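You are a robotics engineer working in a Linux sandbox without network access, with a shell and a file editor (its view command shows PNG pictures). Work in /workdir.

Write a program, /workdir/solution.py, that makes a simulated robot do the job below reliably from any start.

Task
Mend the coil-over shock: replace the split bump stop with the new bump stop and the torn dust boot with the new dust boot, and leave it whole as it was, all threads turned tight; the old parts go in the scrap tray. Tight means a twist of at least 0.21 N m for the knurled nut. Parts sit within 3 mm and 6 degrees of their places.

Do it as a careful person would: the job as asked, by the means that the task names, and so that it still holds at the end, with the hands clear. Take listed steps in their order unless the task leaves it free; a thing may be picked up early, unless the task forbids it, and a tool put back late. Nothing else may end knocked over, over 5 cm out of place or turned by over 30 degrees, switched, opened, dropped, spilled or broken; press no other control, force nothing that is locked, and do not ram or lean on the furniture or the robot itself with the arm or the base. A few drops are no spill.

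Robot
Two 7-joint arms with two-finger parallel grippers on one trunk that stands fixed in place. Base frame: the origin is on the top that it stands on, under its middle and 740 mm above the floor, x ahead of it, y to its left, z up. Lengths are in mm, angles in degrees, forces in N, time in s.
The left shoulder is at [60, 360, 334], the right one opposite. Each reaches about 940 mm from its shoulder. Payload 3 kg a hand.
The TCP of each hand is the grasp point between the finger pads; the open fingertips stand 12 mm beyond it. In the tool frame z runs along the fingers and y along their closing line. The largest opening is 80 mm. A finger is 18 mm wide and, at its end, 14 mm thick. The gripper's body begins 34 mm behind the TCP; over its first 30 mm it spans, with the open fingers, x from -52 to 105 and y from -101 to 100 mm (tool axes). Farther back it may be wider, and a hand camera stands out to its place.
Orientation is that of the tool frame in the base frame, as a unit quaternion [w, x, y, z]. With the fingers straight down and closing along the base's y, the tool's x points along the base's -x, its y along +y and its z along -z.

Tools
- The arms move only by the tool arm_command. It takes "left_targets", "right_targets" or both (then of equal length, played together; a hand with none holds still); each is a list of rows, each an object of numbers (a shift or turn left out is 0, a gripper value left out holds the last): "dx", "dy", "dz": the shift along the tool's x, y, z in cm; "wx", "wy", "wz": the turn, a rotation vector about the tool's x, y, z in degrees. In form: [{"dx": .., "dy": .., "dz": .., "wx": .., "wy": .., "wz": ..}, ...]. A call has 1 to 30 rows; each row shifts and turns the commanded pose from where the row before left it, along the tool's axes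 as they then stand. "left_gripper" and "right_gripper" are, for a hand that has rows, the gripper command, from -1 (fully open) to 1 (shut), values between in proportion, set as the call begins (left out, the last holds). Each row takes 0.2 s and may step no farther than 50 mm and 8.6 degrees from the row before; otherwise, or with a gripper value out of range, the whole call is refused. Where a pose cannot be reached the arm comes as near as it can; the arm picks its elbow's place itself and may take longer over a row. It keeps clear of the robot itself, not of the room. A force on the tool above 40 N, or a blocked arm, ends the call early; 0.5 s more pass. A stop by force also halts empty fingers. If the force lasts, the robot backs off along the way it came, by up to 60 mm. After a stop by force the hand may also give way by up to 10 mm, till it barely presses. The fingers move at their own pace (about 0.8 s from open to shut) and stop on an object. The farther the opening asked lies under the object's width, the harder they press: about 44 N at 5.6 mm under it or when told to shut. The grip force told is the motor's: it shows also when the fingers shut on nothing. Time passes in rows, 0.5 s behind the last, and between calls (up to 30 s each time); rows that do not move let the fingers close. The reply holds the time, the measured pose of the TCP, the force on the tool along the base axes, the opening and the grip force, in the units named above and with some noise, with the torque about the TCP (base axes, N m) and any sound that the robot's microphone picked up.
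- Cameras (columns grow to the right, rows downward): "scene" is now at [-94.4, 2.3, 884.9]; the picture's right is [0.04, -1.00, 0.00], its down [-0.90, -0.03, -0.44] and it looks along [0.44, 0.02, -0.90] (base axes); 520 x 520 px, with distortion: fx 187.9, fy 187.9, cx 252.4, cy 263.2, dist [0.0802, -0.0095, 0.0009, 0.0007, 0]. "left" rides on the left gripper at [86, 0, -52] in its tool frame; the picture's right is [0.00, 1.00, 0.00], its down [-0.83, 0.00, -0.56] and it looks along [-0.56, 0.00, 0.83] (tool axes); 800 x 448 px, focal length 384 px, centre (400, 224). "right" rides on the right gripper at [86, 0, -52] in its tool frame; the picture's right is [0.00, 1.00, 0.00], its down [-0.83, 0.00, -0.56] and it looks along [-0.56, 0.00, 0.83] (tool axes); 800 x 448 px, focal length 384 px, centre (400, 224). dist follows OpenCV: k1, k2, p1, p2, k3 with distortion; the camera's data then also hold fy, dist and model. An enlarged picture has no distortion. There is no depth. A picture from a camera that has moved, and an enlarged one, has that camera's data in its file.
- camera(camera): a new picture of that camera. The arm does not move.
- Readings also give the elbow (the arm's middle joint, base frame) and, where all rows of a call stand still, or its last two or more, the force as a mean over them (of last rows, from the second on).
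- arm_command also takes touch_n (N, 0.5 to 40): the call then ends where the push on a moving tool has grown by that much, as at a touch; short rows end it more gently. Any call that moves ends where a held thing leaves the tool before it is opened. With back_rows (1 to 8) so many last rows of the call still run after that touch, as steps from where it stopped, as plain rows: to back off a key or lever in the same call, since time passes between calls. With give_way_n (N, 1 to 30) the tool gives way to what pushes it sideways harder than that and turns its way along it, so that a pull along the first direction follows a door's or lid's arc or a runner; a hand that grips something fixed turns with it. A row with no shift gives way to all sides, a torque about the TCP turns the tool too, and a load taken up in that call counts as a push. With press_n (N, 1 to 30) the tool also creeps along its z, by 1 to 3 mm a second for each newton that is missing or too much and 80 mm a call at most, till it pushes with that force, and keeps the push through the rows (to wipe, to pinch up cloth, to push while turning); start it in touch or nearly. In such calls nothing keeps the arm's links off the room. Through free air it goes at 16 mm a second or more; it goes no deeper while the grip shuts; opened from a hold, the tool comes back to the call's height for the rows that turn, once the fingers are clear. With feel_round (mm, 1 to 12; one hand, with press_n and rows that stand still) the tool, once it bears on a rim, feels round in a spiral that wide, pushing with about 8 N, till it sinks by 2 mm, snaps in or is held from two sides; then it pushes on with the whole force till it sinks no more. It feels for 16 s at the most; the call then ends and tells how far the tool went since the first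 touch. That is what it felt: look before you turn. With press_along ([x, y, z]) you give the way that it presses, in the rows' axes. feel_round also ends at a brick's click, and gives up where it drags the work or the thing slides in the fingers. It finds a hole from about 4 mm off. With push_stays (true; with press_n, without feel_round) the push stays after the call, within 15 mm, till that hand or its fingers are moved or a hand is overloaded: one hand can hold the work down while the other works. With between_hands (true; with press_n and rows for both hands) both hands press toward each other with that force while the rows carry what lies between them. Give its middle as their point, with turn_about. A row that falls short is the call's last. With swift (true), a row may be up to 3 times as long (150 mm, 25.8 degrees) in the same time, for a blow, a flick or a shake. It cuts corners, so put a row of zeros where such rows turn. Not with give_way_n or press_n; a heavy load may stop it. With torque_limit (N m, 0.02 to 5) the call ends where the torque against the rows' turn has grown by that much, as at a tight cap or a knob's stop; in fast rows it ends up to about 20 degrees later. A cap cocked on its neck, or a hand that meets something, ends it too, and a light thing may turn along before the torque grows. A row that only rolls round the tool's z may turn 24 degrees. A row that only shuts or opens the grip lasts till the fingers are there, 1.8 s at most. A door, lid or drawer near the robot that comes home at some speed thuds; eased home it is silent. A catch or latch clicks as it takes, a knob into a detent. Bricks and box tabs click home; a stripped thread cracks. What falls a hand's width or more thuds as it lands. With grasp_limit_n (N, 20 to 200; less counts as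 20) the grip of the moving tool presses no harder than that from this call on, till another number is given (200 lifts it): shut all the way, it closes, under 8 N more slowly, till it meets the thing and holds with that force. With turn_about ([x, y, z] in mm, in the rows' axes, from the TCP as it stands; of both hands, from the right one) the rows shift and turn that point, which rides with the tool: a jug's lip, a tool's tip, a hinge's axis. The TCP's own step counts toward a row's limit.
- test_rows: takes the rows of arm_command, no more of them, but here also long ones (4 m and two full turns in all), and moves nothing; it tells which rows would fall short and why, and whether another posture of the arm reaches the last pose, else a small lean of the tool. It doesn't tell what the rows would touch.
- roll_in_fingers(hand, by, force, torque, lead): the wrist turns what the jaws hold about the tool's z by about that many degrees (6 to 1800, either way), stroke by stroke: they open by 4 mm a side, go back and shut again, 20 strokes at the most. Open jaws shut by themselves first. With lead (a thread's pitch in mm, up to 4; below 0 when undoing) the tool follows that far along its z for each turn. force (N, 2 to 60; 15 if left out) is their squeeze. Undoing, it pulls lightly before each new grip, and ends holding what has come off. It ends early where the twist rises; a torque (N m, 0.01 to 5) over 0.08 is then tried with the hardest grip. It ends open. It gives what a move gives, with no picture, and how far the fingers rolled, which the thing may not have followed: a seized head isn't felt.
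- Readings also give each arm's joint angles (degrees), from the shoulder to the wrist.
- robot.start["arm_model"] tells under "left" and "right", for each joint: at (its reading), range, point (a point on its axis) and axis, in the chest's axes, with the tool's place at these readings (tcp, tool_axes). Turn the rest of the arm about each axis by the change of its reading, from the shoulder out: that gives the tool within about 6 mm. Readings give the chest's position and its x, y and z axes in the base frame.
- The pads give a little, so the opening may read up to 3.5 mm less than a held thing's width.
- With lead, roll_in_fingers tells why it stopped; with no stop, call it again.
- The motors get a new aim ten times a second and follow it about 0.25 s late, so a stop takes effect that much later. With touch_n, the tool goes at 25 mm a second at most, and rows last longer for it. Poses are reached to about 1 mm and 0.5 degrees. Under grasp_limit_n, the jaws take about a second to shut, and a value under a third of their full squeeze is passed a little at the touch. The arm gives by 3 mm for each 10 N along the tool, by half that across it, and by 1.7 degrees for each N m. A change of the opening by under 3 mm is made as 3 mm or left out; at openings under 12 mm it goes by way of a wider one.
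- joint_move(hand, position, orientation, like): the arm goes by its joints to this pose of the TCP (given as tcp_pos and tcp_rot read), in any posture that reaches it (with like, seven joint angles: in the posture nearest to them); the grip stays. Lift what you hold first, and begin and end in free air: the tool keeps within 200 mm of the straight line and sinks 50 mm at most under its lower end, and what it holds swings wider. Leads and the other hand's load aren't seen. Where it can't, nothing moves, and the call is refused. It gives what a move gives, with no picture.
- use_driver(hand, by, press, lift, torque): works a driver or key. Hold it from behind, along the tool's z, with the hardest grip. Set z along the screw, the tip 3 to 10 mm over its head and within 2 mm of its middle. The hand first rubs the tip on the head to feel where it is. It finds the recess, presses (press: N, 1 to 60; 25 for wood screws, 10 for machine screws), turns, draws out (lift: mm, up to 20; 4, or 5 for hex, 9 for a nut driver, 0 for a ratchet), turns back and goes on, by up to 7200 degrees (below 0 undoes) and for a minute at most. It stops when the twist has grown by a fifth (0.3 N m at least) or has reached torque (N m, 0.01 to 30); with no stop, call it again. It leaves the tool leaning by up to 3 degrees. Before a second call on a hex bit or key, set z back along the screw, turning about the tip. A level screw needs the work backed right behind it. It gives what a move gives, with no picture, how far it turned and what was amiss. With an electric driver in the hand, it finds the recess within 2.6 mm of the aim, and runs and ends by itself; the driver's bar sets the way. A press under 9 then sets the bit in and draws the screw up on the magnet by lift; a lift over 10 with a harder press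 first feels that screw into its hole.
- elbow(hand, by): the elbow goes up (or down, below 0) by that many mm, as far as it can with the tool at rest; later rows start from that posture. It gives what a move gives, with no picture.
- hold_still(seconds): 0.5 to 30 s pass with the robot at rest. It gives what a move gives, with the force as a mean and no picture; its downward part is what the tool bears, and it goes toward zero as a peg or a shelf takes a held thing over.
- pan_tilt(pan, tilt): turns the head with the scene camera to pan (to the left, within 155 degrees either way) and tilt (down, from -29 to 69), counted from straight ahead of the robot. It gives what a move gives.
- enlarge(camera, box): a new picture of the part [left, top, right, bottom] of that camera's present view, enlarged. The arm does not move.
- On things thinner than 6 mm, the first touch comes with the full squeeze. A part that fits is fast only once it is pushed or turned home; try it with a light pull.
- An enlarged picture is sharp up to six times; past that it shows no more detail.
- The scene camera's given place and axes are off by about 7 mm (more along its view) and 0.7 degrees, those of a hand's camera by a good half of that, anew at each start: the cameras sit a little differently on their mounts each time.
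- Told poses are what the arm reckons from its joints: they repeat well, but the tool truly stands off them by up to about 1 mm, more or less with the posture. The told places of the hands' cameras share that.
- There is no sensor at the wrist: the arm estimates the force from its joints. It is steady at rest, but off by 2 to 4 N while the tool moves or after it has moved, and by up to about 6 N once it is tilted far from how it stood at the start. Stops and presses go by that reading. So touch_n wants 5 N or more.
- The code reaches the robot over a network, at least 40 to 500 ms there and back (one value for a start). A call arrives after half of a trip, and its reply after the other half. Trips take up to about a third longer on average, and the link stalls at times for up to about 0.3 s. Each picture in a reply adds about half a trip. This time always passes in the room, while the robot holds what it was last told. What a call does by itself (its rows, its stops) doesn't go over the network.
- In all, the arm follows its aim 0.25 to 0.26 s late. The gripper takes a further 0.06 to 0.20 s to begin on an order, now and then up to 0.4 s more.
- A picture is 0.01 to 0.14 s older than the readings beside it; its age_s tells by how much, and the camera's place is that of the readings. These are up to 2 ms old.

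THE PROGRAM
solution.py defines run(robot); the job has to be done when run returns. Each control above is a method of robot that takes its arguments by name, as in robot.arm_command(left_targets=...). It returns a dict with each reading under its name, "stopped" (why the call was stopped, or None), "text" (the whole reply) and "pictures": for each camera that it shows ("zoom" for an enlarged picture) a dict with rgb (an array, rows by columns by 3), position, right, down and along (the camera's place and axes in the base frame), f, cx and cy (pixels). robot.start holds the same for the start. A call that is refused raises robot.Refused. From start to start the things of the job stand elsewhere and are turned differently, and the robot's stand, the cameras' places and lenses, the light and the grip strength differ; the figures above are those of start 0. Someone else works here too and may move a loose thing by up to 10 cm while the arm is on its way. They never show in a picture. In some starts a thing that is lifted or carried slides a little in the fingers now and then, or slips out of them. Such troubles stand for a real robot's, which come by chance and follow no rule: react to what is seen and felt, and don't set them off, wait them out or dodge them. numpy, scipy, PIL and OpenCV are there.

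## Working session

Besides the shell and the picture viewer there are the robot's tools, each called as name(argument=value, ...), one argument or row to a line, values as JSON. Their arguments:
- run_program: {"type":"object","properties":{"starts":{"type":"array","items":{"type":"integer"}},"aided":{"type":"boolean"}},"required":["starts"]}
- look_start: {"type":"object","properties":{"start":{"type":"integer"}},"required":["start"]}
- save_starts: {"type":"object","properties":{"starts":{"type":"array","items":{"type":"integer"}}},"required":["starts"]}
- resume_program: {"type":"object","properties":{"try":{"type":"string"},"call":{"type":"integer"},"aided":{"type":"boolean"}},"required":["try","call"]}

Start 0 reads:
t: 0.0
left_tcp_pos: [618.1, 279.9, 453.7]
left_tcp_rot: [0.0, 0.0, 1.0, 0.0]
left_contact_force: [0.1, 0.0, 0.0]
left_moment: [0.0, 0.0, 0.0]
left_width: 79.9
left_gripper_force: 0.0
left_joint angles: [3.1, 0.1, 5.1, 100.4, 0.0, 79.5, 8.1]
left_elbow: [142.0, 347.9, 650.0]
right_tcp_pos: [608.0, -181.5, 454.4]
right_tcp_rot: [0.001, 0.0, 1.0, 0.0]
right_contact_force: [0.0, 0.0, 0.0]
right_moment: [0.0, 0.0, 0.0]
right_width: 79.9
right_gripper_force: 0.1
right_joint angles: [12.8, 2.4, 5.4, 97.6, -0.3, 80.0, 18.3]
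right_elbow: [151.0, -330.9, 646.0]
chest position: [0.3, 0.0, 334.1]
chest axes: [[1.0, 0.0, 0.0], [0.0, 1.0, 0.0], [0.0, 0.0, 1.0]]
head pan, tilt: [2.0, 63.9]
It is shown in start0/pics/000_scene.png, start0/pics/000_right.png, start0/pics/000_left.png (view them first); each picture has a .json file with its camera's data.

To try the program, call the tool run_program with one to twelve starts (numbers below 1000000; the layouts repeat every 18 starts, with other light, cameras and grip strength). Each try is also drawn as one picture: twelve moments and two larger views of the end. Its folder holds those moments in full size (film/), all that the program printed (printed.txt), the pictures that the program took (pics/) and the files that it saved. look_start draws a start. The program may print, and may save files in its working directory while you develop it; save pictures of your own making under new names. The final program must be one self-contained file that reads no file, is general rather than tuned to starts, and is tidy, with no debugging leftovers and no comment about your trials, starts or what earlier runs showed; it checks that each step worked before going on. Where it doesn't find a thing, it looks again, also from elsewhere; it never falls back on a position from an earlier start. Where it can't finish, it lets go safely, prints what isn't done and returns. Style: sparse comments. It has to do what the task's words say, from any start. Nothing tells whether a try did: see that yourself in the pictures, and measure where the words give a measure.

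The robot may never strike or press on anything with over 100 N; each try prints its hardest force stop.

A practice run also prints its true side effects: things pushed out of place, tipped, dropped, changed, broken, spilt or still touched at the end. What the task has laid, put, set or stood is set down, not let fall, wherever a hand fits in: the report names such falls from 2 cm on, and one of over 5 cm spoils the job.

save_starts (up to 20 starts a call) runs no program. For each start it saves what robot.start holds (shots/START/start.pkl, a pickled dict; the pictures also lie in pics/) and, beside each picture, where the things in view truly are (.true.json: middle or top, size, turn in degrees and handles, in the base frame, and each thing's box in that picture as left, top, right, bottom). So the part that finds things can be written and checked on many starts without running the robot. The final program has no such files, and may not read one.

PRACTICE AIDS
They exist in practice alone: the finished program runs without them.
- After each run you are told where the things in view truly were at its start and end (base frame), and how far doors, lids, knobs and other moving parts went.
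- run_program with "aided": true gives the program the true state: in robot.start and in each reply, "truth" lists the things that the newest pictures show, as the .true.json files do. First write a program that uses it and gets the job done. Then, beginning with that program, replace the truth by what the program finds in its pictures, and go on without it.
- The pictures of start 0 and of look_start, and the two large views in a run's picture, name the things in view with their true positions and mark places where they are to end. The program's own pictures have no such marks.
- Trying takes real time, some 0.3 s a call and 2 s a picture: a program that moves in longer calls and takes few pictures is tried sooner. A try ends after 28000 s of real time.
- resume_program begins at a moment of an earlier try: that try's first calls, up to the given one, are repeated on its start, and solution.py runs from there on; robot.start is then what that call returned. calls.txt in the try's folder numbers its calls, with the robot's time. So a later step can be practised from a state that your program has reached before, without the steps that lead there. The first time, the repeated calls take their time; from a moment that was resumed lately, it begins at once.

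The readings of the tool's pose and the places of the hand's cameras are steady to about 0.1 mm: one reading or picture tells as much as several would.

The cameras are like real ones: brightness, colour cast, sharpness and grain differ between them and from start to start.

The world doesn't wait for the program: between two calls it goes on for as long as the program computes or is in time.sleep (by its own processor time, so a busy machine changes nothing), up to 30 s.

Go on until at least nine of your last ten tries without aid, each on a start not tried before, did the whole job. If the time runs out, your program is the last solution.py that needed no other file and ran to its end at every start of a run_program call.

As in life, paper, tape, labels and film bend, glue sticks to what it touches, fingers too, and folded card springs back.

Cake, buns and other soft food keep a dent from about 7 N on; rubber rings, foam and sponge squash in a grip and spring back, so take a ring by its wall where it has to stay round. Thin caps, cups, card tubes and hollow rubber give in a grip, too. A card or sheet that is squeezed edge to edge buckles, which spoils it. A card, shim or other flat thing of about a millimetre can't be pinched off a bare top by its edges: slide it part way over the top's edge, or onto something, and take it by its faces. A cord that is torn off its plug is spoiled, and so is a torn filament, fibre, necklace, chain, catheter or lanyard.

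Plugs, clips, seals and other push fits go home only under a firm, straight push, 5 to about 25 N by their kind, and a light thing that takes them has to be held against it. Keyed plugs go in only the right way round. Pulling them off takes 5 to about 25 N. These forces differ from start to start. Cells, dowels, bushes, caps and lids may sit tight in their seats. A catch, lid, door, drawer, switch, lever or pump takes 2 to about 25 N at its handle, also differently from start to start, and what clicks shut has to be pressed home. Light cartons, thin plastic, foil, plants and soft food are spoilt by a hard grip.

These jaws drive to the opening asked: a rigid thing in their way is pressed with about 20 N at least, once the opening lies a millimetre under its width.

```bash
cd /workdir; ls -laR . | head -50; cat start0/pics/*.json; nproc; free -g; python3 -c "import cv2, scipy, numpy; print(cv2.__version__, scipy.__version__, numpy.__version__)"; pip list 2>/dev/null
```

```text
.:
total 16
drwxr-xr-x  4 agent agent 4096 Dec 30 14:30 .
drwxr-xr-x 22 root  root  4096 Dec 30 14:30 ..
drwxr-xr-x  2 agent agent 4096 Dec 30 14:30 pics
drwxr-xr-x  3 agent agent 4096 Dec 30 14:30 start0

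./pics:
total 8
drwxr-xr-x 2 agent agent 4096 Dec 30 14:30 .
drwxr-xr-x 4 agent agent 4096 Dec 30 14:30 ..

./start0:
total 12
drwxr-xr-x 3 agent agent 4096 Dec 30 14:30 .
drwxr-xr-x 4 agent agent 4096 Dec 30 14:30 ..
drwxr-xr-x 2 agent agent 4096 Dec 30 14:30 pics

./start0/pics:
total 1260
drwxr-xr-x 2 agent agent   4096 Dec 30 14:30 .
drwxr-xr-x 3 agent agent   4096 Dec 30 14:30 ..
-rw-r--r-- 1 agent agent    194 Jan  1  1970 000_left.json
-rw-r--r-- 1 agent agent 460744 Jan  1  1970 000_left.png
-rw-r--r-- 1 agent agent    191 Jan  1  1970 000_right.json
-rw-r--r-- 1 agent agent 446239 Jan  1  1970 000_right.png
-rw-r--r-- 1 agent agent    271 Jan  1  1970 000_scene.json
-rw-r--r-- 1 agent agent 359468 Jan  1  1970 000_scene.png
{"position": [531.5, 278.9, 506.5], "right": [-0.0002, 1.0, -0.0003], "down": [0.8268, 0.0004, 0.5624], "along": [0.5624, -0.0002, -0.8268], "f": 384.0, "cx": 400.0, "cy": 224.0, "age_s": 0.053}{"position": [520.9, -180.8, 505.8], "right": [-0.0006, 1.0, 0.0001], "down": [0.8258, 0.0005, 0.564], "along": [0.564, 0.0004, -0.8258], "f": 384.0, "cx": 400.0, "cy": 224.0, "age_s": 0.051}{"position": [-94.4, 2.3, 884.9], "right": [0.0351, -0.9994, 0.0], "down": [-0.8976, -0.0315, -0.4398], "along": [0.4395, 0.0154, -0.8981], "f": 187.9, "cx": 252.4, "cy": 263.2, "fy": 187.9, "dist": [0.0802, -0.0095, 0.0009, 0.0007, 0], "model": "radial", "age_s": 0.043}2
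               total        used        free      shared  buff/cache   available
Mem:               3           0           3           0           0           3
Swap:              0           0           0
4.12.0 1.16.1 2.3.5
```

View /workdir/start0/pics/000_scene.png

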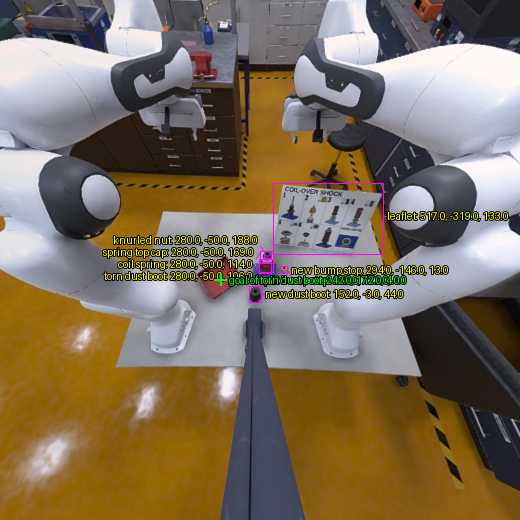

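View /workdir/start0/pics/000_right.png

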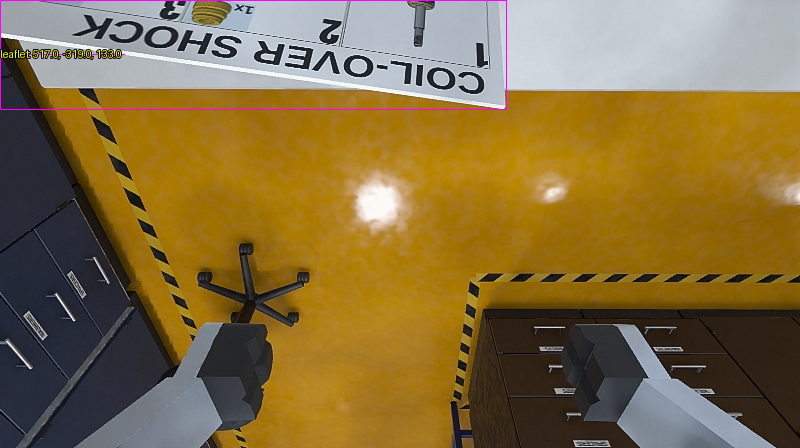

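View /workdir/start0/pics/000_left.png

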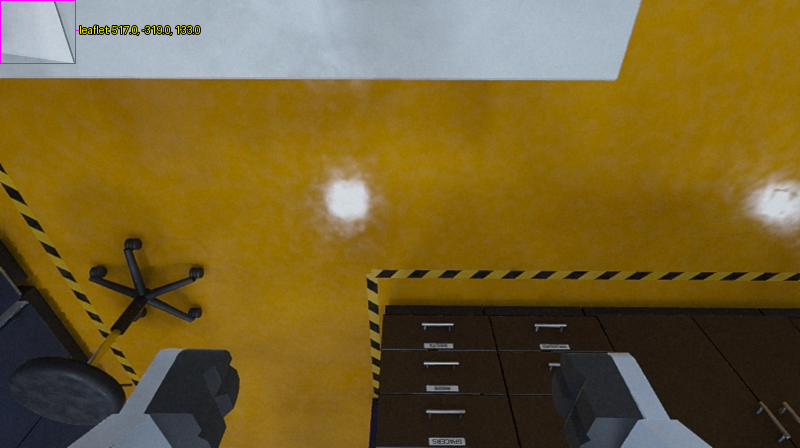

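save_starts(
  starts=[0,1,2,3,4,5,6,7,8,9,10,11,12,13,14,15,16,17],
)

```text
shots/0: start.pkl, pics/000_scene.true.json, pics/000_right.true.json, pics/000_left.true.json
shots/1: start.pkl, pics/000_scene.true.json, pics/000_right.true.json, pics/000_left.true.json
shots/2: start.pkl, pics/000_scene.true.json, pics/000_right.true.json, pics/000_left.true.json
shots/3: start.pkl, pics/000_scene.true.json, pics/000_right.true.json, pics/000_left.true.json
shots/4: start.pkl, pics/000_scene.true.json, pics/000_right.true.json, pics/000_left.true.json
shots/5: start.pkl, pics/000_scene.true.json, pics/000_right.true.json, pics/000_left.true.json
shots/6: start.pkl, pics/000_scene.true.json, pics/000_right.true.json, pics/000_left.true.json
shots/7: start.pkl, pics/000_scene.true.json, pics/000_right.true.json, pics/000_left.true.json
shots/8: start.pkl, pics/000_scene.true.json, pics/000_right.true.json, pics/000_left.true.json
shots/9: start.pkl, pics/000_scene.true.json, pics/000_right.true.json, pics/000_left.true.json
shots/10: start.pkl, pics/000_scene.true.json, pics/000_right.true.json, pics/000_left.true.json
shots/11: start.pkl, pics/000_scene.true.json, pics/000_right.true.json, pics/000_left.true.json
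shots/12: start.pkl, pics/000_scene.true.json, pics/000_right.true.json, pics/000_left.true.json
shots/13: start.pkl, pics/000_scene.true.json, pics/000_right.true.json, pics/000_left.true.json
shots/14: start.pkl, pics/000_scene.true.json, pics/000_right.true.json, pics/000_left.true.json
shots/15: start.pkl, pics/000_scene.true.json, pics/000_right.true.json, pics/000_left.true.json
shots/16: start.pkl, pics/000_scene.true.json, pics/000_right.true.json, pics/000_left.true.json
shots/17: start.pkl, pics/000_scene.true.json, pics/000_right.true.json, pics/000_left.true.json
```

look_start(
  start=1,
)

```text
t: 0.0
left_tcp_pos: [461.4, 314.7, 446.9]
left_tcp_rot: [0.0, 0.0, 1.0, 0.0]
left_contact_force: [0.1, 0.0, 0.1]
left_moment: [0.0, 0.0, 0.0]
left_width: 80.0
left_gripper_force: 0.1
left_joint angles: [6.2, -28.3, 0.2, 130.0, 0.1, 78.2, 6.3]
left_elbow: [-17.1, 368.0, 650.9]
right_tcp_pos: [533.3, -166.5, 374.7]
right_tcp_rot: [0.001, 0.001, 1.0, 0.0]
right_contact_force: [-0.1, -0.1, -0.3]
right_moment: [0.01, -0.01, 0.01]
right_width: 80.0
right_gripper_force: 0.1
right_joint angles: [17.0, -8.0, 5.0, 121.3, 0.7, 66.6, 21.7]
right_elbow: [94.1, -342.2, 658.1]
chest position: [-0.1, -0.0, 334.0]
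chest axes: [[1.0, 0.0, 0.0], [0.0, 1.0, 0.0], [0.0, 0.0, 1.0]]
head pan, tilt: [13.3, 63.4]
pictures: runs/002_start1/pics/000_scene.png, runs/002_start1/pics/000_right.png, runs/002_start1/pics/000_left.png
```

```bash
cd /workdir; cat shots/0/pics/000_scene.true.json; echo; python3 -c "
import pickle
d=pickle.load(open('shots/0/start.pkl','rb'))
for k,v in d.items():
    if k=='pictures':
        for c,p in v.items(): print(c,{a:(b if a!='rgb' else b.shape) for a,b in p.items()})
    else: print(k,repr(v))
"
python3 - <<'E'
import json
for s in range(18):
    d=json.load(open(f'/workdir/shots/{s}/pics/000_scene.true.json'))
    print(s)
    for t in (d if isinstance(d,list) else d.get('things',d)): print('   ',t)
E
```

```text
{"time_s": 0.0, "things": [{"name": "new bump stop", "centre": [294.0, -146.0, 13.0], "size": [32.0, 32.0, 26.0], "yaw": 115.0, "tilt": 0, "foot_top_z": [0.0, 26.0], "box": [280, 266, 287, 273]}, {"name": "new dust boot", "centre": [152.0, -3.0, 44.0], "size": [58.0, 58.0, 87.0], "yaw": -106.0, "tilt": 0, "foot_top_z": [0.0, 87.0], "box": [249, 286, 261, 302]}, {"name": "coil spring", "centre": [280.0, -50.0, 114.0], "size": [58.0, 58.0, 98.0], "yaw": -90.0, "tilt": 0, "foot_top_z": [65.0, 163.0], "box": [259, 259, 273, 272]}, {"name": "spring top cap", "centre": [280.0, -50.0, 169.0], "size": [58.0, 58.0, 21.0], "yaw": -90.0, "tilt": 0, "foot_top_z": [158.0, 179.0], "box": [260, 251, 273, 263]}, {"name": "knurled nut", "centre": [280.0, -50.0, 188.0], "size": [30.0, 30.0, 16.0], "yaw": -90.0, "tilt": 0, "foot_top_z": [180.0, 196.0], "box": [264, 251, 271, 258]}, {"name": "torn dust boot", "centre": [280.0, -50.0, 106.0], "size": [58.0, 58.0, 87.0], "yaw": -90.0, "tilt": 0, "foot_top_z": [62.0, 149.0], "box": [259, 262, 271, 273]}, {"name": "w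 scrap", "top": [242.0, 172.0, 4.0], "size": [164.0, 144.0], "yaw": -52.0}, {"name": "leaflet", "centre": [517.0, -319.0, 133.0], "size": [420.0, 193.0, 265.0], "yaw": -98.0, "tilt": 0, "foot_top_z": [0.0, 265.0], "box": [273, 183, 383, 254]}]}
stopped None
text 't: 0.0\nleft_tcp_pos: [618.1, 279.9, 453.7]\nleft_tcp_rot: [0.0, 0.0, 1.0, 0.0]\nleft_contact_force: [0.1, 0.0, 0.0]\nleft_moment: [0.0, 0.0, 0.0]\nleft_width: 79.9\nleft_gripper_force: 0.0\nleft_joint angles: [3.1, 0.1, 5.1, 100.4, 0.0, 79.5, 8.1]\nleft_elbow: [142.0, 347.9, 650.0]\nright_tcp_pos: [608.0, -181.5, 454.4]\nright_tcp_rot: [0.001, 0.0, 1.0, 0.0]\nright_contact_force: [0.0, 0.0, 0.0]\nright_moment: [0.0, 0.0, 0.0]\nright_width: 79.9\nright_gripper_force: 0.1\nright_joint angles: [12.8, 2.4, 5.4, 97.6, -0.3, 80.0, 18.3]\nright_elbow: [151.0, -330.9, 646.0]\nchest position: [0.3, 0.0, 334.1]\nchest axes: [[1.0, 0.0, 0.0], [0.0, 1.0, 0.0], [0.0, 0.0, 1.0]]\nhead pan, tilt: [2.0, 63.9]'
t 0.0
left_tcp_pos [618.1, 279.9, 453.7]
left_tcp_rot [0.0, 0.0, 1.0, 0.0]
left_contact_force [0.1, 0.0, 0.0]
left_moment [0.0, 0.0, 0.0]
left_width 79.9
left_gripper_force 0.0
left_joint angles [3.1, 0.1, 5.1, 100.4, 0.0, 79.5, 8.1]
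left_elbow [142.0, 347.9, 650.0]
right_tcp_pos [608.0, -181.5, 454.4]
right_tcp_rot [0.001, 0.0, 1.0, 0.0]
right_contact_force [0.0, 0.0, 0.0]
right_moment [0.0, 0.0, 0.0]
right_width 79.9
right_gripper_force 0.1
right_joint angles [12.8, 2.4, 5.4, 97.6, -0.3, 80.0, 18.3]
right_elbow [151.0, -330.9, 646.0]
chest position [0.3, 0.0, 334.1]
chest axes [[1.0, 0.0, 0.0], [0.0, 1.0, 0.0], [0.0, 0.0, 1.0]]
head pan, tilt [2.0, 63.9]
scene {'position': array([-94.4,   2.3, 884.9]), 'right': array([ 0.0351, -0.9994,  0.    ]), 'down': array([-0.8976, -0.0315, -0.4398]), 'along': array([ 0.4395,  0.0154, -0.8981]), 'f': 187.9, 'cx': 252.4, 'cy': 263.2, 'fy': 187.9, 'dist': array([ 0.0802, -0.0095,  0.0009,  0.0007,  0.    ]), 'model': 'radial', 'age_s': 0.043, 'rgb': (520, 520, 3)}
right {'position': array([ 520.9, -180.8,  505.8]), 'right': array([-6.e-04,  1.e+00,  1.e-04]), 'down': array([8.258e-01, 5.000e-04, 5.640e-01]), 'along': array([ 5.640e-01,  4.000e-04, -8.258e-01]), 'f': 384.0, 'cx': 400.0, 'cy': 224.0, 'age_s': 0.051, 'rgb': (448, 800, 3)}
left {'position': array([531.5, 278.9, 506.5]), 'right': array([-2.e-04,  1.e+00, -3.e-04]), 'down': array([8.268e-01, 4.000e-04, 5.624e-01]), 'along': array([ 5.624e-01, -2.000e-04, -8.268e-01]), 'f': 384.0, 'cx': 400.0, 'cy': 224.0, 'age_s': 0.053, 'rgb': (448, 800, 3)}
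arm_model {'left': {'at': [3.06, 0.13, 5.12, 100.4, 0.0, 79.48, 8.13], 'range': [[-164.0, 164.0], [-99.0, 99.0], [-164.0, 164.0], [6.0, 174.0], [-164.0, 164.0], [-33.0, 179.0], [-209.0, 119.0]], 'point': [[60.0, 360.0, 0.0], [60.0, 360.0, 0.0], [60.7, 360.0, 316.0], [142.4, 348.2, 315.8], [531.0, 292.4, 326.8], [531.0, 292.4, 326.8], [618.1, 279.9, 219.8]], 'axis': [[0.0, 0.0, -1.0], [0.0534, 0.9986, 0.0], [-0.0023, 0.0001, -1.0], [0.1422, 0.9898, -0.0002], [-0.9732, 0.1399, 0.1828], [0.1422, 0.9898, -0.0002], [0.0002, 0.0001, 1.0]], 'slides': [False, False, False, False, False, False, False], 'tcp': [618.1, 279.8, 119.8], 'tool_axes': [[-1.0, 0.0008, 0.0002], [0.0008, 1.0, -0.0001], [-0.0002, -0.0001, -1.0]]}, 'right': {'at': [12.84, 2.4, 5.36, 97.57, -0.26, 79.97, 18.26], 'range': [[-164.0, 164.0], [-99.0, 99.0], [-164.0, 164.0], [6.0, 174.0], [-164.0, 164.0], [-33.0, 179.0], [-209.0, 119.0]], 'point': [[60.0, -360.0, 0.0], [60.0, -360.0, 0.0], [72.9, -357.1, 315.8], [151.2, -331.3, 312.3], [524.1, -208.8, 327.1], [524.1, -208.8, 327.1], [607.8, -181.3, 220.3]], 'axis': [[0.0, 0.0, 1.0], [-0.2222, 0.975, 0.0], [0.0409, 0.0093, 0.9991], [-0.3122, 0.95, 0.0039], [0.9355, 0.3082, -0.173], [-0.313, 0.9498, -0.0005], [0.0013, -0.0001, -1.0]], 'slides': [False, False, False, False, False, False, False], 'tcp': [608.0, -181.3, 120.3], 'tool_axes': [[-1.0, 0.0004, -0.0013], [0.0004, 1.0, -0.0001], [0.0013, -0.0001, -1.0]]}}
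0
    {'name': 'new bump stop', 'centre': [294.0, -146.0, 13.0], 'size': [32.0, 32.0, 26.0], 'yaw': 115.0, 'tilt': 0, 'foot_top_z': [0.0, 26.0], 'box': [280, 266, 287, 273]}
    {'name': 'new dust boot', 'centre': [152.0, -3.0, 44.0], 'size': [58.0, 58.0, 87.0], 'yaw': -106.0, 'tilt': 0, 'foot_top_z': [0.0, 87.0], 'box': [249, 286, 261, 302]}
    {'name': 'coil spring', 'centre': [280.0, -50.0, 114.0], 'size': [58.0, 58.0, 98.0], 'yaw': -90.0, 'tilt': 0, 'foot_top_z': [65.0, 163.0], 'box': [259, 259, 273, 272]}
    {'name': 'spring top cap', 'centre': [280.0, -50.0, 169.0], 'size': [58.0, 58.0, 21.0], 'yaw': -90.0, 'tilt': 0, 'foot_top_z': [158.0, 179.0], 'box': [260, 251, 273, 263]}
    {'name': 'knurled nut', 'centre': [280.0, -50.0, 188.0], 'size': [30.0, 30.0, 16.0], 'yaw': -90.0, 'tilt': 0, 'foot_top_z': [180.0, 196.0], 'box': [264, 251, 271, 258]}
    {'name': 'torn dust boot', 'centre': [280.0, -50.0, 106.0], 'size': [58.0, 58.0, 87.0], 'yaw': -90.0, 'tilt': 0, 'foot_top_z': [62.0, 149.0], 'box': [259, 262, 271, 273]}
    {'name': 'w scrap', 'top': [242.0, 172.0, 4.0], 'size': [164.0, 144.0], 'yaw': -52.0}
    {'name': 'leaflet', 'centre': [517.0, -319.0, 133.0], 'size': [420.0, 193.0, 265.0], 'yaw': -98.0, 'tilt': 0, 'foot_top_z': [0.0, 265.0], 'box': [273, 183, 383, 254]}
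1
    {'name': 'new bump stop', 'centre': [264.0, -68.0, 13.0], 'size': [32.0, 32.0, 26.0], 'yaw': 19.0, 'tilt': 0, 'foot_top_z': [0.0, 26.0], 'box': [280, 279, 287, 286]}
    {'name': 'new dust boot', 'centre': [314.0, -150.0, 44.0], 'size': [58.0, 58.0, 87.0], 'yaw': -133.0, 'tilt': 0, 'foot_top_z': [0.0, 87.0], 'box': [296, 266, 311, 283]}
    {'name': 'coil spring', 'centre': [330.0, 50.0, 114.0], 'size': [58.0, 58.0, 98.0], 'yaw': -90.0, 'tilt': 0, 'foot_top_z': [65.0, 163.0], 'box': [258, 252, 271, 265]}
    {'name': 'spring top cap', 'centre': [330.0, 50.0, 169.0], 'size': [58.0, 58.0, 21.0], 'yaw': -90.0, 'tilt': 0, 'foot_top_z': [158.0, 179.0], 'box': [258, 244, 272, 256]}
    {'name': 'knurled nut', 'centre': [330.0, 50.0, 188.0], 'size': [30.0, 30.0, 16.0], 'yaw': -90.0, 'tilt': 0, 'foot_top_z': [180.0, 196.0], 'box': [261, 243, 269, 250]}
    {'name': 'torn dust boot', 'centre': [330.0, 50.0, 106.0], 'size': [58.0, 58.0, 87.0], 'yaw': -90.0, 'tilt': 0, 'foot_top_z': [62.0, 149.0], 'box': [258, 256, 270, 266]}
    {'name': 'w scrap', 'top': [348.0, 247.0, 4.0], 'size': [164.0, 144.0], 'yaw': -110.0}
    {'name': 'leaflet', 'centre': [599.0, -57.0, 133.0], 'size': [420.0, 193.0, 265.0], 'yaw': -94.0, 'tilt': 0, 'foot_top_z': [0.0, 265.0], 'box': [251, 171, 356, 252]}
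2
    {'name': 'new bump stop', 'centre': [294.0, -158.0, 13.0], 'size': [32.0, 32.0, 26.0], 'yaw': -107.0, 'tilt': 0, 'foot_top_z': [0.0, 26.0], 'box': [278, 305, 286, 313]}
    {'name': 'new dust boot', 'centre': [258.0, -394.0, 44.0], 'size': [58.0, 58.0, 87.0], 'yaw': 56.0, 'tilt': 0, 'foot_top_z': [0.0, 87.0], 'box': [331, 300, 352, 321]}
    {'name': 'coil spring', 'centre': [230.0, -50.0, 114.0], 'size': [58.0, 58.0, 98.0], 'yaw': -90.0, 'tilt': 0, 'foot_top_z': [65.0, 163.0], 'box': [249, 310, 266, 328]}
    {'name': 'spring top cap', 'centre': [230.0, -50.0, 169.0], 'size': [58.0, 58.0, 21.0], 'yaw': -90.0, 'tilt': 0, 'foot_top_z': [158.0, 179.0], 'box': [249, 302, 266, 318]}
    {'name': 'knurled nut', 'centre': [230.0, -50.0, 188.0], 'size': [30.0, 30.0, 16.0], 'yaw': -90.0, 'tilt': 0, 'foot_top_z': [180.0, 196.0], 'box': [254, 302, 262, 312]}
    {'name': 'w scrap', 'top': [327.0, 198.0, 4.0], 'size': [164.0, 144.0], 'yaw': -57.0}
    {'name': 'leaflet', 'centre': [469.0, -224.0, 133.0], 'size': [420.0, 193.0, 265.0], 'yaw': -83.0, 'tilt': 0, 'foot_top_z': [0.0, 265.0], 'box': [242, 218, 346, 301]}
3
    {'name': 'new bump stop', 'centre': [277.0, -269.0, 13.0], 'size': [32.0, 32.0, 26.0], 'yaw': -158.0, 'tilt': 0, 'foot_top_z': [0.0, 26.0], 'box': [328, 269, 338, 277]}
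    {'name': 'new dust boot', 'centre': [132.0, -65.0, 44.0], 'size': [58.0, 58.0, 87.0], 'yaw': -141.0, 'tilt': 0, 'foot_top_z': [0.0, 87.0], 'box': [273, 288, 289, 305]}
    {'name': 'coil spring', 'centre': [330.0, 0.0, 114.0], 'size': [58.0, 58.0, 98.0], 'yaw': -90.0, 'tilt': 0, 'foot_top_z': [65.0, 163.0], 'box': [265, 235, 282, 252]}
    {'name': 'spring top cap', 'centre': [330.0, 0.0, 169.0], 'size': [58.0, 58.0, 21.0], 'yaw': -90.0, 'tilt': 0, 'foot_top_z': [158.0, 179.0], 'box': [267, 227, 282, 242]}
    {'name': 'knurled nut', 'centre': [330.0, 0.0, 188.0], 'size': [30.0, 30.0, 16.0], 'yaw': -90.0, 'tilt': 0, 'foot_top_z': [180.0, 196.0], 'box': [271, 227, 279, 235]}
    {'name': 'torn dust boot', 'centre': [330.0, 0.0, 106.0], 'size': [58.0, 58.0, 87.0], 'yaw': -90.0, 'tilt': 0, 'foot_top_z': [62.0, 149.0], 'box': [265, 240, 279, 253]}
    {'name': 'w scrap', 'top': [296.0, 263.0, 4.0], 'size': [164.0, 144.0], 'yaw': -102.0}
    {'name': 'leaflet', 'centre': [587.0, -244.0, 133.0], 'size': [420.0, 193.0, 265.0], 'yaw': -84.0, 'tilt': 0, 'foot_top_z': [0.0, 265.0], 'box': [285, 152, 413, 232]}
4
    {'name': 'new bump stop', 'centre': [457.0, 63.0, 13.0], 'size': [32.0, 32.0, 26.0], 'yaw': 19.0, 'tilt': 0, 'foot_top_z': [0.0, 26.0], 'box': [248, 242, 255, 252]}
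    {'name': 'new dust boot', 'centre': [278.0, -192.0, 44.0], 'size': [58.0, 58.0, 87.0], 'yaw': -31.0, 'tilt': 0, 'foot_top_z': [0.0, 87.0], 'box': [305, 279, 324, 301]}
    {'name': 'coil spring', 'centre': [330.0, 0.0, 114.0], 'size': [58.0, 58.0, 98.0], 'yaw': -90.0, 'tilt': 0, 'foot_top_z': [65.0, 163.0], 'box': [257, 259, 274, 276]}
    {'name': 'spring top cap', 'centre': [330.0, 0.0, 169.0], 'size': [58.0, 58.0, 21.0], 'yaw': -90.0, 'tilt': 0, 'foot_top_z': [158.0, 179.0], 'box': [258, 249, 275, 264]}
    {'name': 'knurled nut', 'centre': [330.0, 0.0, 188.0], 'size': [30.0, 30.0, 16.0], 'yaw': -90.0, 'tilt': 0, 'foot_top_z': [180.0, 196.0], 'box': [262, 248, 271, 257]}
    {'name': 'torn dust boot', 'centre': [330.0, 0.0, 106.0], 'size': [58.0, 58.0, 87.0], 'yaw': -90.0, 'tilt': 0, 'foot_top_z': [62.0, 149.0], 'box': [257, 263, 273, 276]}
    {'name': 'w scrap', 'top': [433.0, 284.0, 4.0], 'size': [164.0, 144.0], 'yaw': -120.0}
    {'name': 'leaflet', 'centre': [601.0, -142.0, 133.0], 'size': [420.0, 193.0, 265.0], 'yaw': -90.0, 'tilt': 0, 'foot_top_z': [0.0, 265.0], 'box': [252, 162, 374, 246]}
    {'name': 'scrap tray', 'centre': [433.0, 284.0, 18.0], 'size': [170.0, 150.0, 35.0], 'yaw': -120.0, 'tilt': 0, 'foot_top_z': [0.0, 35.0], 'box': [170, 223, 225, 271]}
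5
    {'name': 'new bump stop', 'centre': [214.0, -341.0, 13.0], 'size': [32.0, 32.0, 26.0], 'yaw': -20.0, 'tilt': 0, 'foot_top_z': [0.0, 26.0], 'box': [304, 264, 311, 271]}
    {'name': 'new dust boot', 'centre': [311.0, -220.0, 44.0], 'size': [58.0, 58.0, 87.0], 'yaw': -64.0, 'tilt': 0, 'foot_top_z': [0.0, 87.0], 'box': [273, 241, 286, 259]}
    {'name': 'coil spring', 'centre': [280.0, -50.0, 114.0], 'size': [58.0, 58.0, 98.0], 'yaw': -90.0, 'tilt': 0, 'foot_top_z': [65.0, 163.0], 'box': [240, 250, 253, 263]}
    {'name': 'spring top cap', 'centre': [280.0, -50.0, 169.0], 'size': [58.0, 58.0, 21.0], 'yaw': -90.0, 'tilt': 0, 'foot_top_z': [158.0, 179.0], 'box': [240, 241, 253, 254]}
    {'name': 'knurled nut', 'centre': [280.0, -50.0, 188.0], 'size': [30.0, 30.0, 16.0], 'yaw': -90.0, 'tilt': 0, 'foot_top_z': [180.0, 196.0], 'box': [243, 241, 250, 249]}
    {'name': 'w scrap', 'top': [225.0, 117.0, 4.0], 'size': [164.0, 144.0], 'yaw': -54.0}
    {'name': 'leaflet', 'centre': [525.0, -234.0, 133.0], 'size': [420.0, 193.0, 265.0], 'yaw': -100.0, 'tilt': 0, 'foot_top_z': [0.0, 265.0], 'box': [233, 168, 331, 235]}
6
    {'name': 'new bump stop', 'centre': [416.0, -87.0, 13.0], 'size': [32.0, 32.0, 26.0], 'yaw': 127.0, 'tilt': 0, 'foot_top_z': [0.0, 26.0], 'box': [272, 275, 279, 283]}
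    {'name': 'new dust boot', 'centre': [303.0, -270.0, 44.0], 'size': [58.0, 58.0, 87.0], 'yaw': -110.0, 'tilt': 0, 'foot_top_z': [0.0, 87.0], 'box': [315, 293, 335, 314]}
    {'name': 'coil spring', 'centre': [330.0, 0.0, 114.0], 'size': [58.0, 58.0, 98.0], 'yaw': -90.0, 'tilt': 0, 'foot_top_z': [65.0, 163.0], 'box': [247, 281, 263, 298]}
    {'name': 'spring top cap', 'centre': [330.0, 0.0, 169.0], 'size': [58.0, 58.0, 21.0], 'yaw': -90.0, 'tilt': 0, 'foot_top_z': [158.0, 179.0], 'box': [246, 270, 263, 286]}
    {'name': 'knurled nut', 'centre': [330.0, 0.0, 188.0], 'size': [30.0, 30.0, 16.0], 'yaw': -90.0, 'tilt': 0, 'foot_top_z': [180.0, 196.0], 'box': [251, 270, 259, 279]}
    {'name': 'torn dust boot', 'centre': [330.0, 0.0, 106.0], 'size': [58.0, 58.0, 87.0], 'yaw': -90.0, 'tilt': 0, 'foot_top_z': [62.0, 149.0], 'box': [247, 285, 262, 299]}
    {'name': 'w scrap', 'top': [241.0, 262.0, 4.0], 'size': [164.0, 144.0], 'yaw': -91.0}
    {'name': 'leaflet', 'centre': [596.0, -250.0, 133.0], 'size': [420.0, 193.0, 265.0], 'yaw': -86.0, 'tilt': 0, 'foot_top_z': [0.0, 265.0], 'box': [262, 191, 378, 266]}
7
    {'name': 'new bump stop', 'centre': [295.0, -267.0, 13.0], 'size': [32.0, 32.0, 26.0], 'yaw': 86.0, 'tilt': 0, 'foot_top_z': [0.0, 26.0], 'box': [332, 337, 341, 347]}
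    {'name': 'new dust boot', 'centre': [376.0, -211.0, 44.0], 'size': [58.0, 58.0, 87.0], 'yaw': -62.0, 'tilt': 0, 'foot_top_z': [0.0, 87.0], 'box': [314, 309, 332, 329]}
    {'name': 'coil spring', 'centre': [330.0, 0.0, 114.0], 'size': [58.0, 58.0, 98.0], 'yaw': -90.0, 'tilt': 0, 'foot_top_z': [65.0, 163.0], 'box': [268, 304, 284, 322]}
    {'name': 'spring top cap', 'centre': [330.0, 0.0, 169.0], 'size': [58.0, 58.0, 21.0], 'yaw': -90.0, 'tilt': 0, 'foot_top_z': [158.0, 179.0], 'box': [270, 298, 284, 312]}
    {'name': 'knurled nut', 'centre': [330.0, 0.0, 188.0], 'size': [30.0, 30.0, 16.0], 'yaw': -90.0, 'tilt': 0, 'foot_top_z': [180.0, 196.0], 'box': [274, 297, 281, 306]}
    {'name': 'torn dust boot', 'centre': [330.0, 0.0, 106.0], 'size': [58.0, 58.0, 87.0], 'yaw': -90.0, 'tilt': 0, 'foot_top_z': [62.0, 149.0], 'box': [268, 310, 281, 323]}
    {'name': 'w scrap', 'top': [450.0, 291.0, 4.0], 'size': [164.0, 144.0], 'yaw': -130.0}
    {'name': 'leaflet', 'centre': [603.0, -178.0, 133.0], 'size': [420.0, 193.0, 265.0], 'yaw': -92.0, 'tilt': 0, 'foot_top_z': [0.0, 265.0], 'box': [271, 228, 381, 305]}
8
    {'name': 'new bump stop', 'centre': [426.0, -296.0, 13.0], 'size': [32.0, 32.0, 26.0], 'yaw': -108.0, 'tilt': 0, 'foot_top_z': [0.0, 26.0], 'box': [310, 250, 317, 257]}
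    {'name': 'new dust boot', 'centre': [376.0, -146.0, 44.0], 'size': [58.0, 58.0, 87.0], 'yaw': 48.0, 'tilt': 0, 'foot_top_z': [0.0, 87.0], 'box': [279, 250, 292, 267]}
    {'name': 'coil spring', 'centre': [330.0, 0.0, 114.0], 'size': [58.0, 58.0, 98.0], 'yaw': -90.0, 'tilt': 0, 'foot_top_z': [65.0, 163.0], 'box': [251, 255, 264, 268]}
    {'name': 'spring top cap', 'centre': [330.0, 0.0, 169.0], 'size': [58.0, 58.0, 21.0], 'yaw': -90.0, 'tilt': 0, 'foot_top_z': [158.0, 179.0], 'box': [250, 247, 264, 259]}
    {'name': 'knurled nut', 'centre': [330.0, 0.0, 188.0], 'size': [30.0, 30.0, 16.0], 'yaw': -90.0, 'tilt': 0, 'foot_top_z': [180.0, 196.0], 'box': [254, 247, 261, 253]}
    {'name': 'torn dust boot', 'centre': [330.0, 0.0, 106.0], 'size': [58.0, 58.0, 87.0], 'yaw': -90.0, 'tilt': 0, 'foot_top_z': [62.0, 149.0], 'box': [251, 258, 263, 269]}
    {'name': 'w scrap', 'top': [362.0, 304.0, 4.0], 'size': [164.0, 144.0], 'yaw': -108.0}
    {'name': 'leaflet', 'centre': [586.0, -95.0, 133.0], 'size': [420.0, 193.0, 265.0], 'yaw': -93.0, 'tilt': 0, 'foot_top_z': [0.0, 265.0], 'box': [235, 180, 327, 246]}
9
    {'name': 'new bump stop', 'centre': [465.0, -147.0, 13.0], 'size': [32.0, 32.0, 26.0], 'yaw': -26.0, 'tilt': 0, 'foot_top_z': [0.0, 26.0], 'box': [279, 228, 287, 236]}
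    {'name': 'new dust boot', 'centre': [340.0, -341.0, 44.0], 'size': [58.0, 58.0, 87.0], 'yaw': -3.0, 'tilt': 0, 'foot_top_z': [0.0, 87.0], 'box': [328, 242, 349, 265]}
    {'name': 'coil spring', 'centre': [330.0, -100.0, 114.0], 'size': [58.0, 58.0, 98.0], 'yaw': -90.0, 'tilt': 0, 'foot_top_z': [65.0, 163.0], 'box': [268, 244, 286, 262]}
    {'name': 'spring top cap', 'centre': [330.0, -100.0, 169.0], 'size': [58.0, 58.0, 21.0], 'yaw': -90.0, 'tilt': 0, 'foot_top_z': [158.0, 179.0], 'box': [269, 234, 287, 249]}
    {'name': 'knurled nut', 'centre': [330.0, -100.0, 188.0], 'size': [30.0, 30.0, 16.0], 'yaw': -90.0, 'tilt': 0, 'foot_top_z': [180.0, 196.0], 'box': [274, 233, 283, 242]}
    {'name': 'torn dust boot', 'centre': [330.0, -100.0, 106.0], 'size': [58.0, 58.0, 87.0], 'yaw': -90.0, 'tilt': 0, 'foot_top_z': [62.0, 149.0], 'box': [268, 249, 283, 263]}
    {'name': 'w scrap', 'top': [271.0, 207.0, 4.0], 'size': [164.0, 144.0], 'yaw': -100.0}
    {'name': 'leaflet', 'centre': [614.0, -350.0, 133.0], 'size': [420.0, 193.0, 265.0], 'yaw': -90.0, 'tilt': 0, 'foot_top_z': [0.0, 265.0], 'box': [276, 138, 404, 223]}
10
    {'name': 'new bump stop', 'centre': [322.0, -408.0, 13.0], 'size': [32.0, 32.0, 26.0], 'yaw': 90.0, 'tilt': 0, 'foot_top_z': [0.0, 26.0], 'box': [321, 274, 328, 281]}
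    {'name': 'new dust boot', 'centre': [311.0, -123.0, 44.0], 'size': [58.0, 58.0, 87.0], 'yaw': 152.0, 'tilt': 0, 'foot_top_z': [0.0, 87.0], 'box': [262, 274, 274, 291]}
    {'name': 'coil spring', 'centre': [330.0, 0.0, 114.0], 'size': [58.0, 58.0, 98.0], 'yaw': -90.0, 'tilt': 0, 'foot_top_z': [65.0, 163.0], 'box': [235, 271, 249, 284]}
    {'name': 'spring top cap', 'centre': [330.0, 0.0, 169.0], 'size': [58.0, 58.0, 21.0], 'yaw': -90.0, 'tilt': 0, 'foot_top_z': [158.0, 179.0], 'box': [234, 262, 248, 274]}
    {'name': 'knurled nut', 'centre': [330.0, 0.0, 188.0], 'size': [30.0, 30.0, 16.0], 'yaw': -90.0, 'tilt': 0, 'foot_top_z': [180.0, 196.0], 'box': [237, 262, 245, 268]}
    {'name': 'torn dust boot', 'centre': [330.0, 0.0, 106.0], 'size': [58.0, 58.0, 87.0], 'yaw': -90.0, 'tilt': 0, 'foot_top_z': [62.0, 149.0], 'box': [237, 274, 249, 285]}
    {'name': 'w scrap', 'top': [256.0, 235.0, 4.0], 'size': [164.0, 144.0], 'yaw': -60.0}
    {'name': 'leaflet', 'centre': [536.0, -269.0, 133.0], 'size': [420.0, 193.0, 265.0], 'yaw': -102.0, 'tilt': 0, 'foot_top_z': [0.0, 265.0], 'box': [249, 199, 346, 265]}
11
    {'name': 'new bump stop', 'centre': [426.0, 144.0, 13.0], 'size': [32.0, 32.0, 26.0], 'yaw': -11.0, 'tilt': 0, 'foot_top_z': [0.0, 26.0]}
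    {'name': 'new dust boot', 'centre': [329.0, -145.0, 44.0], 'size': [58.0, 58.0, 87.0], 'yaw': -166.0, 'tilt': 0, 'foot_top_z': [0.0, 87.0], 'box': [294, 266, 311, 286]}
    {'name': 'coil spring', 'centre': [330.0, 100.0, 114.0], 'size': [58.0, 58.0, 98.0], 'yaw': -90.0, 'tilt': 0, 'foot_top_z': [65.0, 163.0], 'box': [236, 254, 252, 271]}
    {'name': 'spring top cap', 'centre': [330.0, 100.0, 169.0], 'size': [58.0, 58.0, 21.0], 'yaw': -90.0, 'tilt': 0, 'foot_top_z': [158.0, 179.0], 'box': [236, 246, 252, 259]}
    {'name': 'knurled nut', 'centre': [330.0, 100.0, 188.0], 'size': [30.0, 30.0, 16.0], 'yaw': -90.0, 'tilt': 0, 'foot_top_z': [180.0, 196.0], 'box': [239, 245, 248, 253]}
    {'name': 'torn dust boot', 'centre': [330.0, 100.0, 106.0], 'size': [58.0, 58.0, 87.0], 'yaw': -90.0, 'tilt': 0, 'foot_top_z': [62.0, 149.0], 'box': [239, 259, 252, 272]}
    {'name': 'w scrap', 'top': [343.0, 288.0, 4.0], 'size': [164.0, 144.0], 'yaw': -98.0}
    {'name': 'leaflet', 'centre': [573.0, -95.0, 133.0], 'size': [420.0, 193.0, 265.0], 'yaw': -87.0, 'tilt': 0, 'foot_top_z': [0.0, 265.0], 'box': [248, 175, 360, 252]}
    {'name': 'scrap tray', 'centre': [343.0, 288.0, 18.0], 'size': [170.0, 150.0, 35.0], 'yaw': -98.0, 'tilt': 0, 'foot_top_z': [0.0, 35.0], 'box': [177, 242, 227, 283]}
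12
    {'name': 'new bump stop', 'centre': [293.0, -82.0, 13.0], 'size': [32.0, 32.0, 26.0], 'yaw': 116.0, 'tilt': 0, 'foot_top_z': [0.0, 26.0], 'box': [290, 270, 297, 277]}
    {'name': 'new dust boot', 'centre': [151.0, 28.0, 44.0], 'size': [58.0, 58.0, 87.0], 'yaw': 71.0, 'tilt': 0, 'foot_top_z': [0.0, 87.0], 'box': [258, 285, 270, 302]}
    {'name': 'coil spring', 'centre': [330.0, 100.0, 114.0], 'size': [58.0, 58.0, 98.0], 'yaw': -90.0, 'tilt': 0, 'foot_top_z': [65.0, 163.0], 'box': [253, 244, 267, 257]}
    {'name': 'spring top cap', 'centre': [330.0, 100.0, 169.0], 'size': [58.0, 58.0, 21.0], 'yaw': -90.0, 'tilt': 0, 'foot_top_z': [158.0, 179.0], 'box': [254, 235, 267, 247]}
    {'name': 'knurled nut', 'centre': [330.0, 100.0, 188.0], 'size': [30.0, 30.0, 16.0], 'yaw': -90.0, 'tilt': 0, 'foot_top_z': [180.0, 196.0], 'box': [257, 235, 264, 241]}
    {'name': 'torn dust boot', 'centre': [330.0, 100.0, 106.0], 'size': [58.0, 58.0, 87.0], 'yaw': -90.0, 'tilt': 0, 'foot_top_z': [62.0, 149.0], 'box': [253, 247, 266, 258]}
    {'name': 'w scrap', 'top': [387.0, 397.0, 4.0], 'size': [164.0, 144.0], 'yaw': -105.0}
    {'name': 'leaflet', 'centre': [603.0, -7.0, 133.0], 'size': [420.0, 193.0, 265.0], 'yaw': -89.0, 'tilt': 0, 'foot_top_z': [0.0, 265.0], 'box': [249, 161, 355, 243]}
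13
    {'name': 'new bump stop', 'centre': [416.0, -55.0, 13.0], 'size': [32.0, 32.0, 26.0], 'yaw': 105.0, 'tilt': 0, 'foot_top_z': [0.0, 26.0], 'box': [295, 252, 304, 261]}
    {'name': 'new dust boot', 'centre': [247.0, 119.0, 44.0], 'size': [58.0, 58.0, 87.0], 'yaw': -6.0, 'tilt': 0, 'foot_top_z': [0.0, 87.0], 'box': [241, 269, 255, 290]}
    {'name': 'coil spring', 'centre': [330.0, 50.0, 114.0], 'size': [58.0, 58.0, 98.0], 'yaw': -90.0, 'tilt': 0, 'foot_top_z': [65.0, 163.0], 'box': [264, 249, 281, 269]}
    {'name': 'spring top cap', 'centre': [330.0, 50.0, 169.0], 'size': [58.0, 58.0, 21.0], 'yaw': -90.0, 'tilt': 0, 'foot_top_z': [158.0, 179.0], 'box': [265, 242, 282, 256]}
    {'name': 'knurled nut', 'centre': [330.0, 50.0, 188.0], 'size': [30.0, 30.0, 16.0], 'yaw': -90.0, 'tilt': 0, 'foot_top_z': [180.0, 196.0], 'box': [269, 241, 279, 249]}
    {'name': 'torn dust boot', 'centre': [330.0, 50.0, 106.0], 'size': [58.0, 58.0, 87.0], 'yaw': -90.0, 'tilt': 0, 'foot_top_z': [62.0, 149.0], 'box': [264, 255, 279, 269]}
    {'name': 'w scrap', 'top': [304.0, 252.0, 4.0], 'size': [164.0, 144.0], 'yaw': -90.0}
    {'name': 'leaflet', 'centre': [599.0, -211.0, 133.0], 'size': [420.0, 193.0, 265.0], 'yaw': -90.0, 'tilt': 0, 'foot_top_z': [0.0, 265.0], 'box': [290, 160, 438, 261]}
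    {'name': 'scrap tray', 'centre': [304.0, 252.0, 18.0], 'size': [170.0, 150.0, 35.0], 'yaw': -90.0, 'tilt': 0, 'foot_top_z': [0.0, 35.0], 'box': [193, 239, 245, 283]}
14
    {'name': 'new bump stop', 'centre': [222.0, 42.0, 13.0], 'size': [32.0, 32.0, 26.0], 'yaw': -62.0, 'tilt': 0, 'foot_top_z': [0.0, 26.0], 'box': [253, 285, 260, 293]}
    {'name': 'new dust boot', 'centre': [232.0, -94.0, 44.0], 'size': [58.0, 58.0, 87.0], 'yaw': -101.0, 'tilt': 0, 'foot_top_z': [0.0, 87.0], 'box': [280, 281, 295, 298]}
    {'name': 'coil spring', 'centre': [330.0, 100.0, 114.0], 'size': [58.0, 58.0, 98.0], 'yaw': -90.0, 'tilt': 0, 'foot_top_z': [65.0, 163.0], 'box': [240, 251, 254, 266]}
    {'name': 'spring top cap', 'centre': [330.0, 100.0, 169.0], 'size': [58.0, 58.0, 21.0], 'yaw': -90.0, 'tilt': 0, 'foot_top_z': [158.0, 179.0], 'box': [240, 244, 254, 256]}
    {'name': 'knurled nut', 'centre': [330.0, 100.0, 188.0], 'size': [30.0, 30.0, 16.0], 'yaw': -90.0, 'tilt': 0, 'foot_top_z': [180.0, 196.0], 'box': [243, 242, 250, 250]}
    {'name': 'torn dust boot', 'centre': [330.0, 100.0, 106.0], 'size': [58.0, 58.0, 87.0], 'yaw': -90.0, 'tilt': 0, 'foot_top_z': [62.0, 149.0], 'box': [241, 255, 254, 267]}
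    {'name': 'w scrap', 'top': [403.0, 284.0, 4.0], 'size': [164.0, 144.0], 'yaw': -126.0}
    {'name': 'scrap tray', 'centre': [403.0, 284.0, 18.0], 'size': [170.0, 150.0, 35.0], 'yaw': -126.0, 'tilt': 0, 'foot_top_z': [0.0, 35.0], 'box': [189, 227, 236, 269]}
    {'name': 'leaflet', 'centre': [582.0, -94.0, 133.0], 'size': [420.0, 193.0, 265.0], 'yaw': -93.0, 'tilt': 0, 'foot_top_z': [0.0, 265.0], 'box': [249, 173, 356, 251]}
15
    {'name': 'new bump stop', 'centre': [248.0, -112.0, 13.0], 'size': [32.0, 32.0, 26.0], 'yaw': -60.0, 'tilt': 0, 'foot_top_z': [0.0, 26.0], 'box': [309, 280, 318, 289]}
    {'name': 'new dust boot', 'centre': [464.0, 35.0, 44.0], 'size': [58.0, 58.0, 87.0], 'yaw': -88.0, 'tilt': 0, 'foot_top_z': [0.0, 87.0], 'box': [285, 218, 299, 239]}
    {'name': 'coil spring', 'centre': [280.0, 0.0, 114.0], 'size': [58.0, 58.0, 98.0], 'yaw': -90.0, 'tilt': 0, 'foot_top_z': [65.0, 163.0], 'box': [283, 252, 302, 271]}
    {'name': 'spring top cap', 'centre': [280.0, 0.0, 169.0], 'size': [58.0, 58.0, 21.0], 'yaw': -90.0, 'tilt': 0, 'foot_top_z': [158.0, 179.0], 'box': [286, 245, 302, 261]}
    {'name': 'knurled nut', 'centre': [280.0, 0.0, 188.0], 'size': [30.0, 30.0, 16.0], 'yaw': -90.0, 'tilt': 0, 'foot_top_z': [180.0, 196.0], 'box': [291, 246, 300, 254]}
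    {'name': 'torn dust boot', 'centre': [280.0, 0.0, 106.0], 'size': [58.0, 58.0, 87.0], 'yaw': -90.0, 'tilt': 0, 'foot_top_z': [62.0, 149.0], 'box': [283, 258, 297, 272]}
    {'name': 'w scrap', 'top': [191.0, 193.0, 4.0], 'size': [164.0, 144.0], 'yaw': -118.0}
    {'name': 'leaflet', 'centre': [551.0, -252.0, 133.0], 'size': [420.0, 193.0, 265.0], 'yaw': -89.0, 'tilt': 0, 'foot_top_z': [0.0, 265.0], 'box': [307, 163, 467, 263]}
16
    {'name': 'new dust boot', 'centre': [207.0, -240.0, 44.0], 'size': [58.0, 58.0, 87.0], 'yaw': 157.0, 'tilt': 0, 'foot_top_z': [0.0, 87.0], 'box': [315, 274, 335, 295]}
    {'name': 'coil spring', 'centre': [280.0, -150.0, 114.0], 'size': [58.0, 58.0, 98.0], 'yaw': -90.0, 'tilt': 0, 'foot_top_z': [65.0, 163.0], 'box': [293, 249, 314, 269]}
    {'name': 'spring top cap', 'centre': [280.0, -150.0, 169.0], 'size': [58.0, 58.0, 21.0], 'yaw': -90.0, 'tilt': 0, 'foot_top_z': [158.0, 179.0], 'box': [297, 241, 315, 258]}
    {'name': 'knurled nut', 'centre': [280.0, -150.0, 188.0], 'size': [30.0, 30.0, 16.0], 'yaw': -90.0, 'tilt': 0, 'foot_top_z': [180.0, 196.0], 'box': [303, 241, 313, 251]}
    {'name': 'torn dust boot', 'centre': [280.0, -150.0, 106.0], 'size': [58.0, 58.0, 87.0], 'yaw': -90.0, 'tilt': 0, 'foot_top_z': [62.0, 149.0], 'box': [293, 255, 308, 269]}
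    {'name': 'w scrap', 'top': [175.0, 139.0, 4.0], 'size': [164.0, 144.0], 'yaw': -83.0}
    {'name': 'leaflet', 'centre': [528.0, -373.0, 133.0], 'size': [420.0, 193.0, 265.0], 'yaw': -99.0, 'tilt': 0, 'foot_top_z': [0.0, 265.0], 'box': [297, 145, 453, 246]}
17
    {'name': 'new bump stop', 'centre': [446.0, -264.0, 13.0], 'size': [32.0, 32.0, 26.0], 'yaw': 119.0, 'tilt': 0, 'foot_top_z': [0.0, 26.0], 'box': [312, 250, 318, 256]}
    {'name': 'new dust boot', 'centre': [444.0, -49.0, 44.0], 'size': [58.0, 58.0, 87.0], 'yaw': 85.0, 'tilt': 0, 'foot_top_z': [0.0, 87.0], 'box': [271, 239, 281, 255]}
    {'name': 'coil spring', 'centre': [330.0, -100.0, 114.0], 'size': [58.0, 58.0, 98.0], 'yaw': -90.0, 'tilt': 0, 'foot_top_z': [65.0, 163.0], 'box': [280, 254, 294, 268]}
    {'name': 'spring top cap', 'centre': [330.0, -100.0, 169.0], 'size': [58.0, 58.0, 21.0], 'yaw': -90.0, 'tilt': 0, 'foot_top_z': [158.0, 179.0], 'box': [283, 248, 296, 259]}
    {'name': 'knurled nut', 'centre': [330.0, -100.0, 188.0], 'size': [30.0, 30.0, 16.0], 'yaw': -90.0, 'tilt': 0, 'foot_top_z': [180.0, 196.0], 'box': [287, 248, 293, 255]}
    {'name': 'torn dust boot', 'centre': [330.0, -100.0, 106.0], 'size': [58.0, 58.0, 87.0], 'yaw': -90.0, 'tilt': 0, 'foot_top_z': [62.0, 149.0], 'box': [280, 257, 290, 269]}
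    {'name': 'w scrap', 'top': [273.0, 171.0, 4.0], 'size': [164.0, 144.0], 'yaw': -106.0}
    {'name': 'leaflet', 'centre': [594.0, -267.0, 133.0], 'size': [420.0, 193.0, 265.0], 'yaw': -89.0, 'tilt': 0, 'foot_top_z': [0.0, 265.0], 'box': [278, 184, 380, 249]}
```

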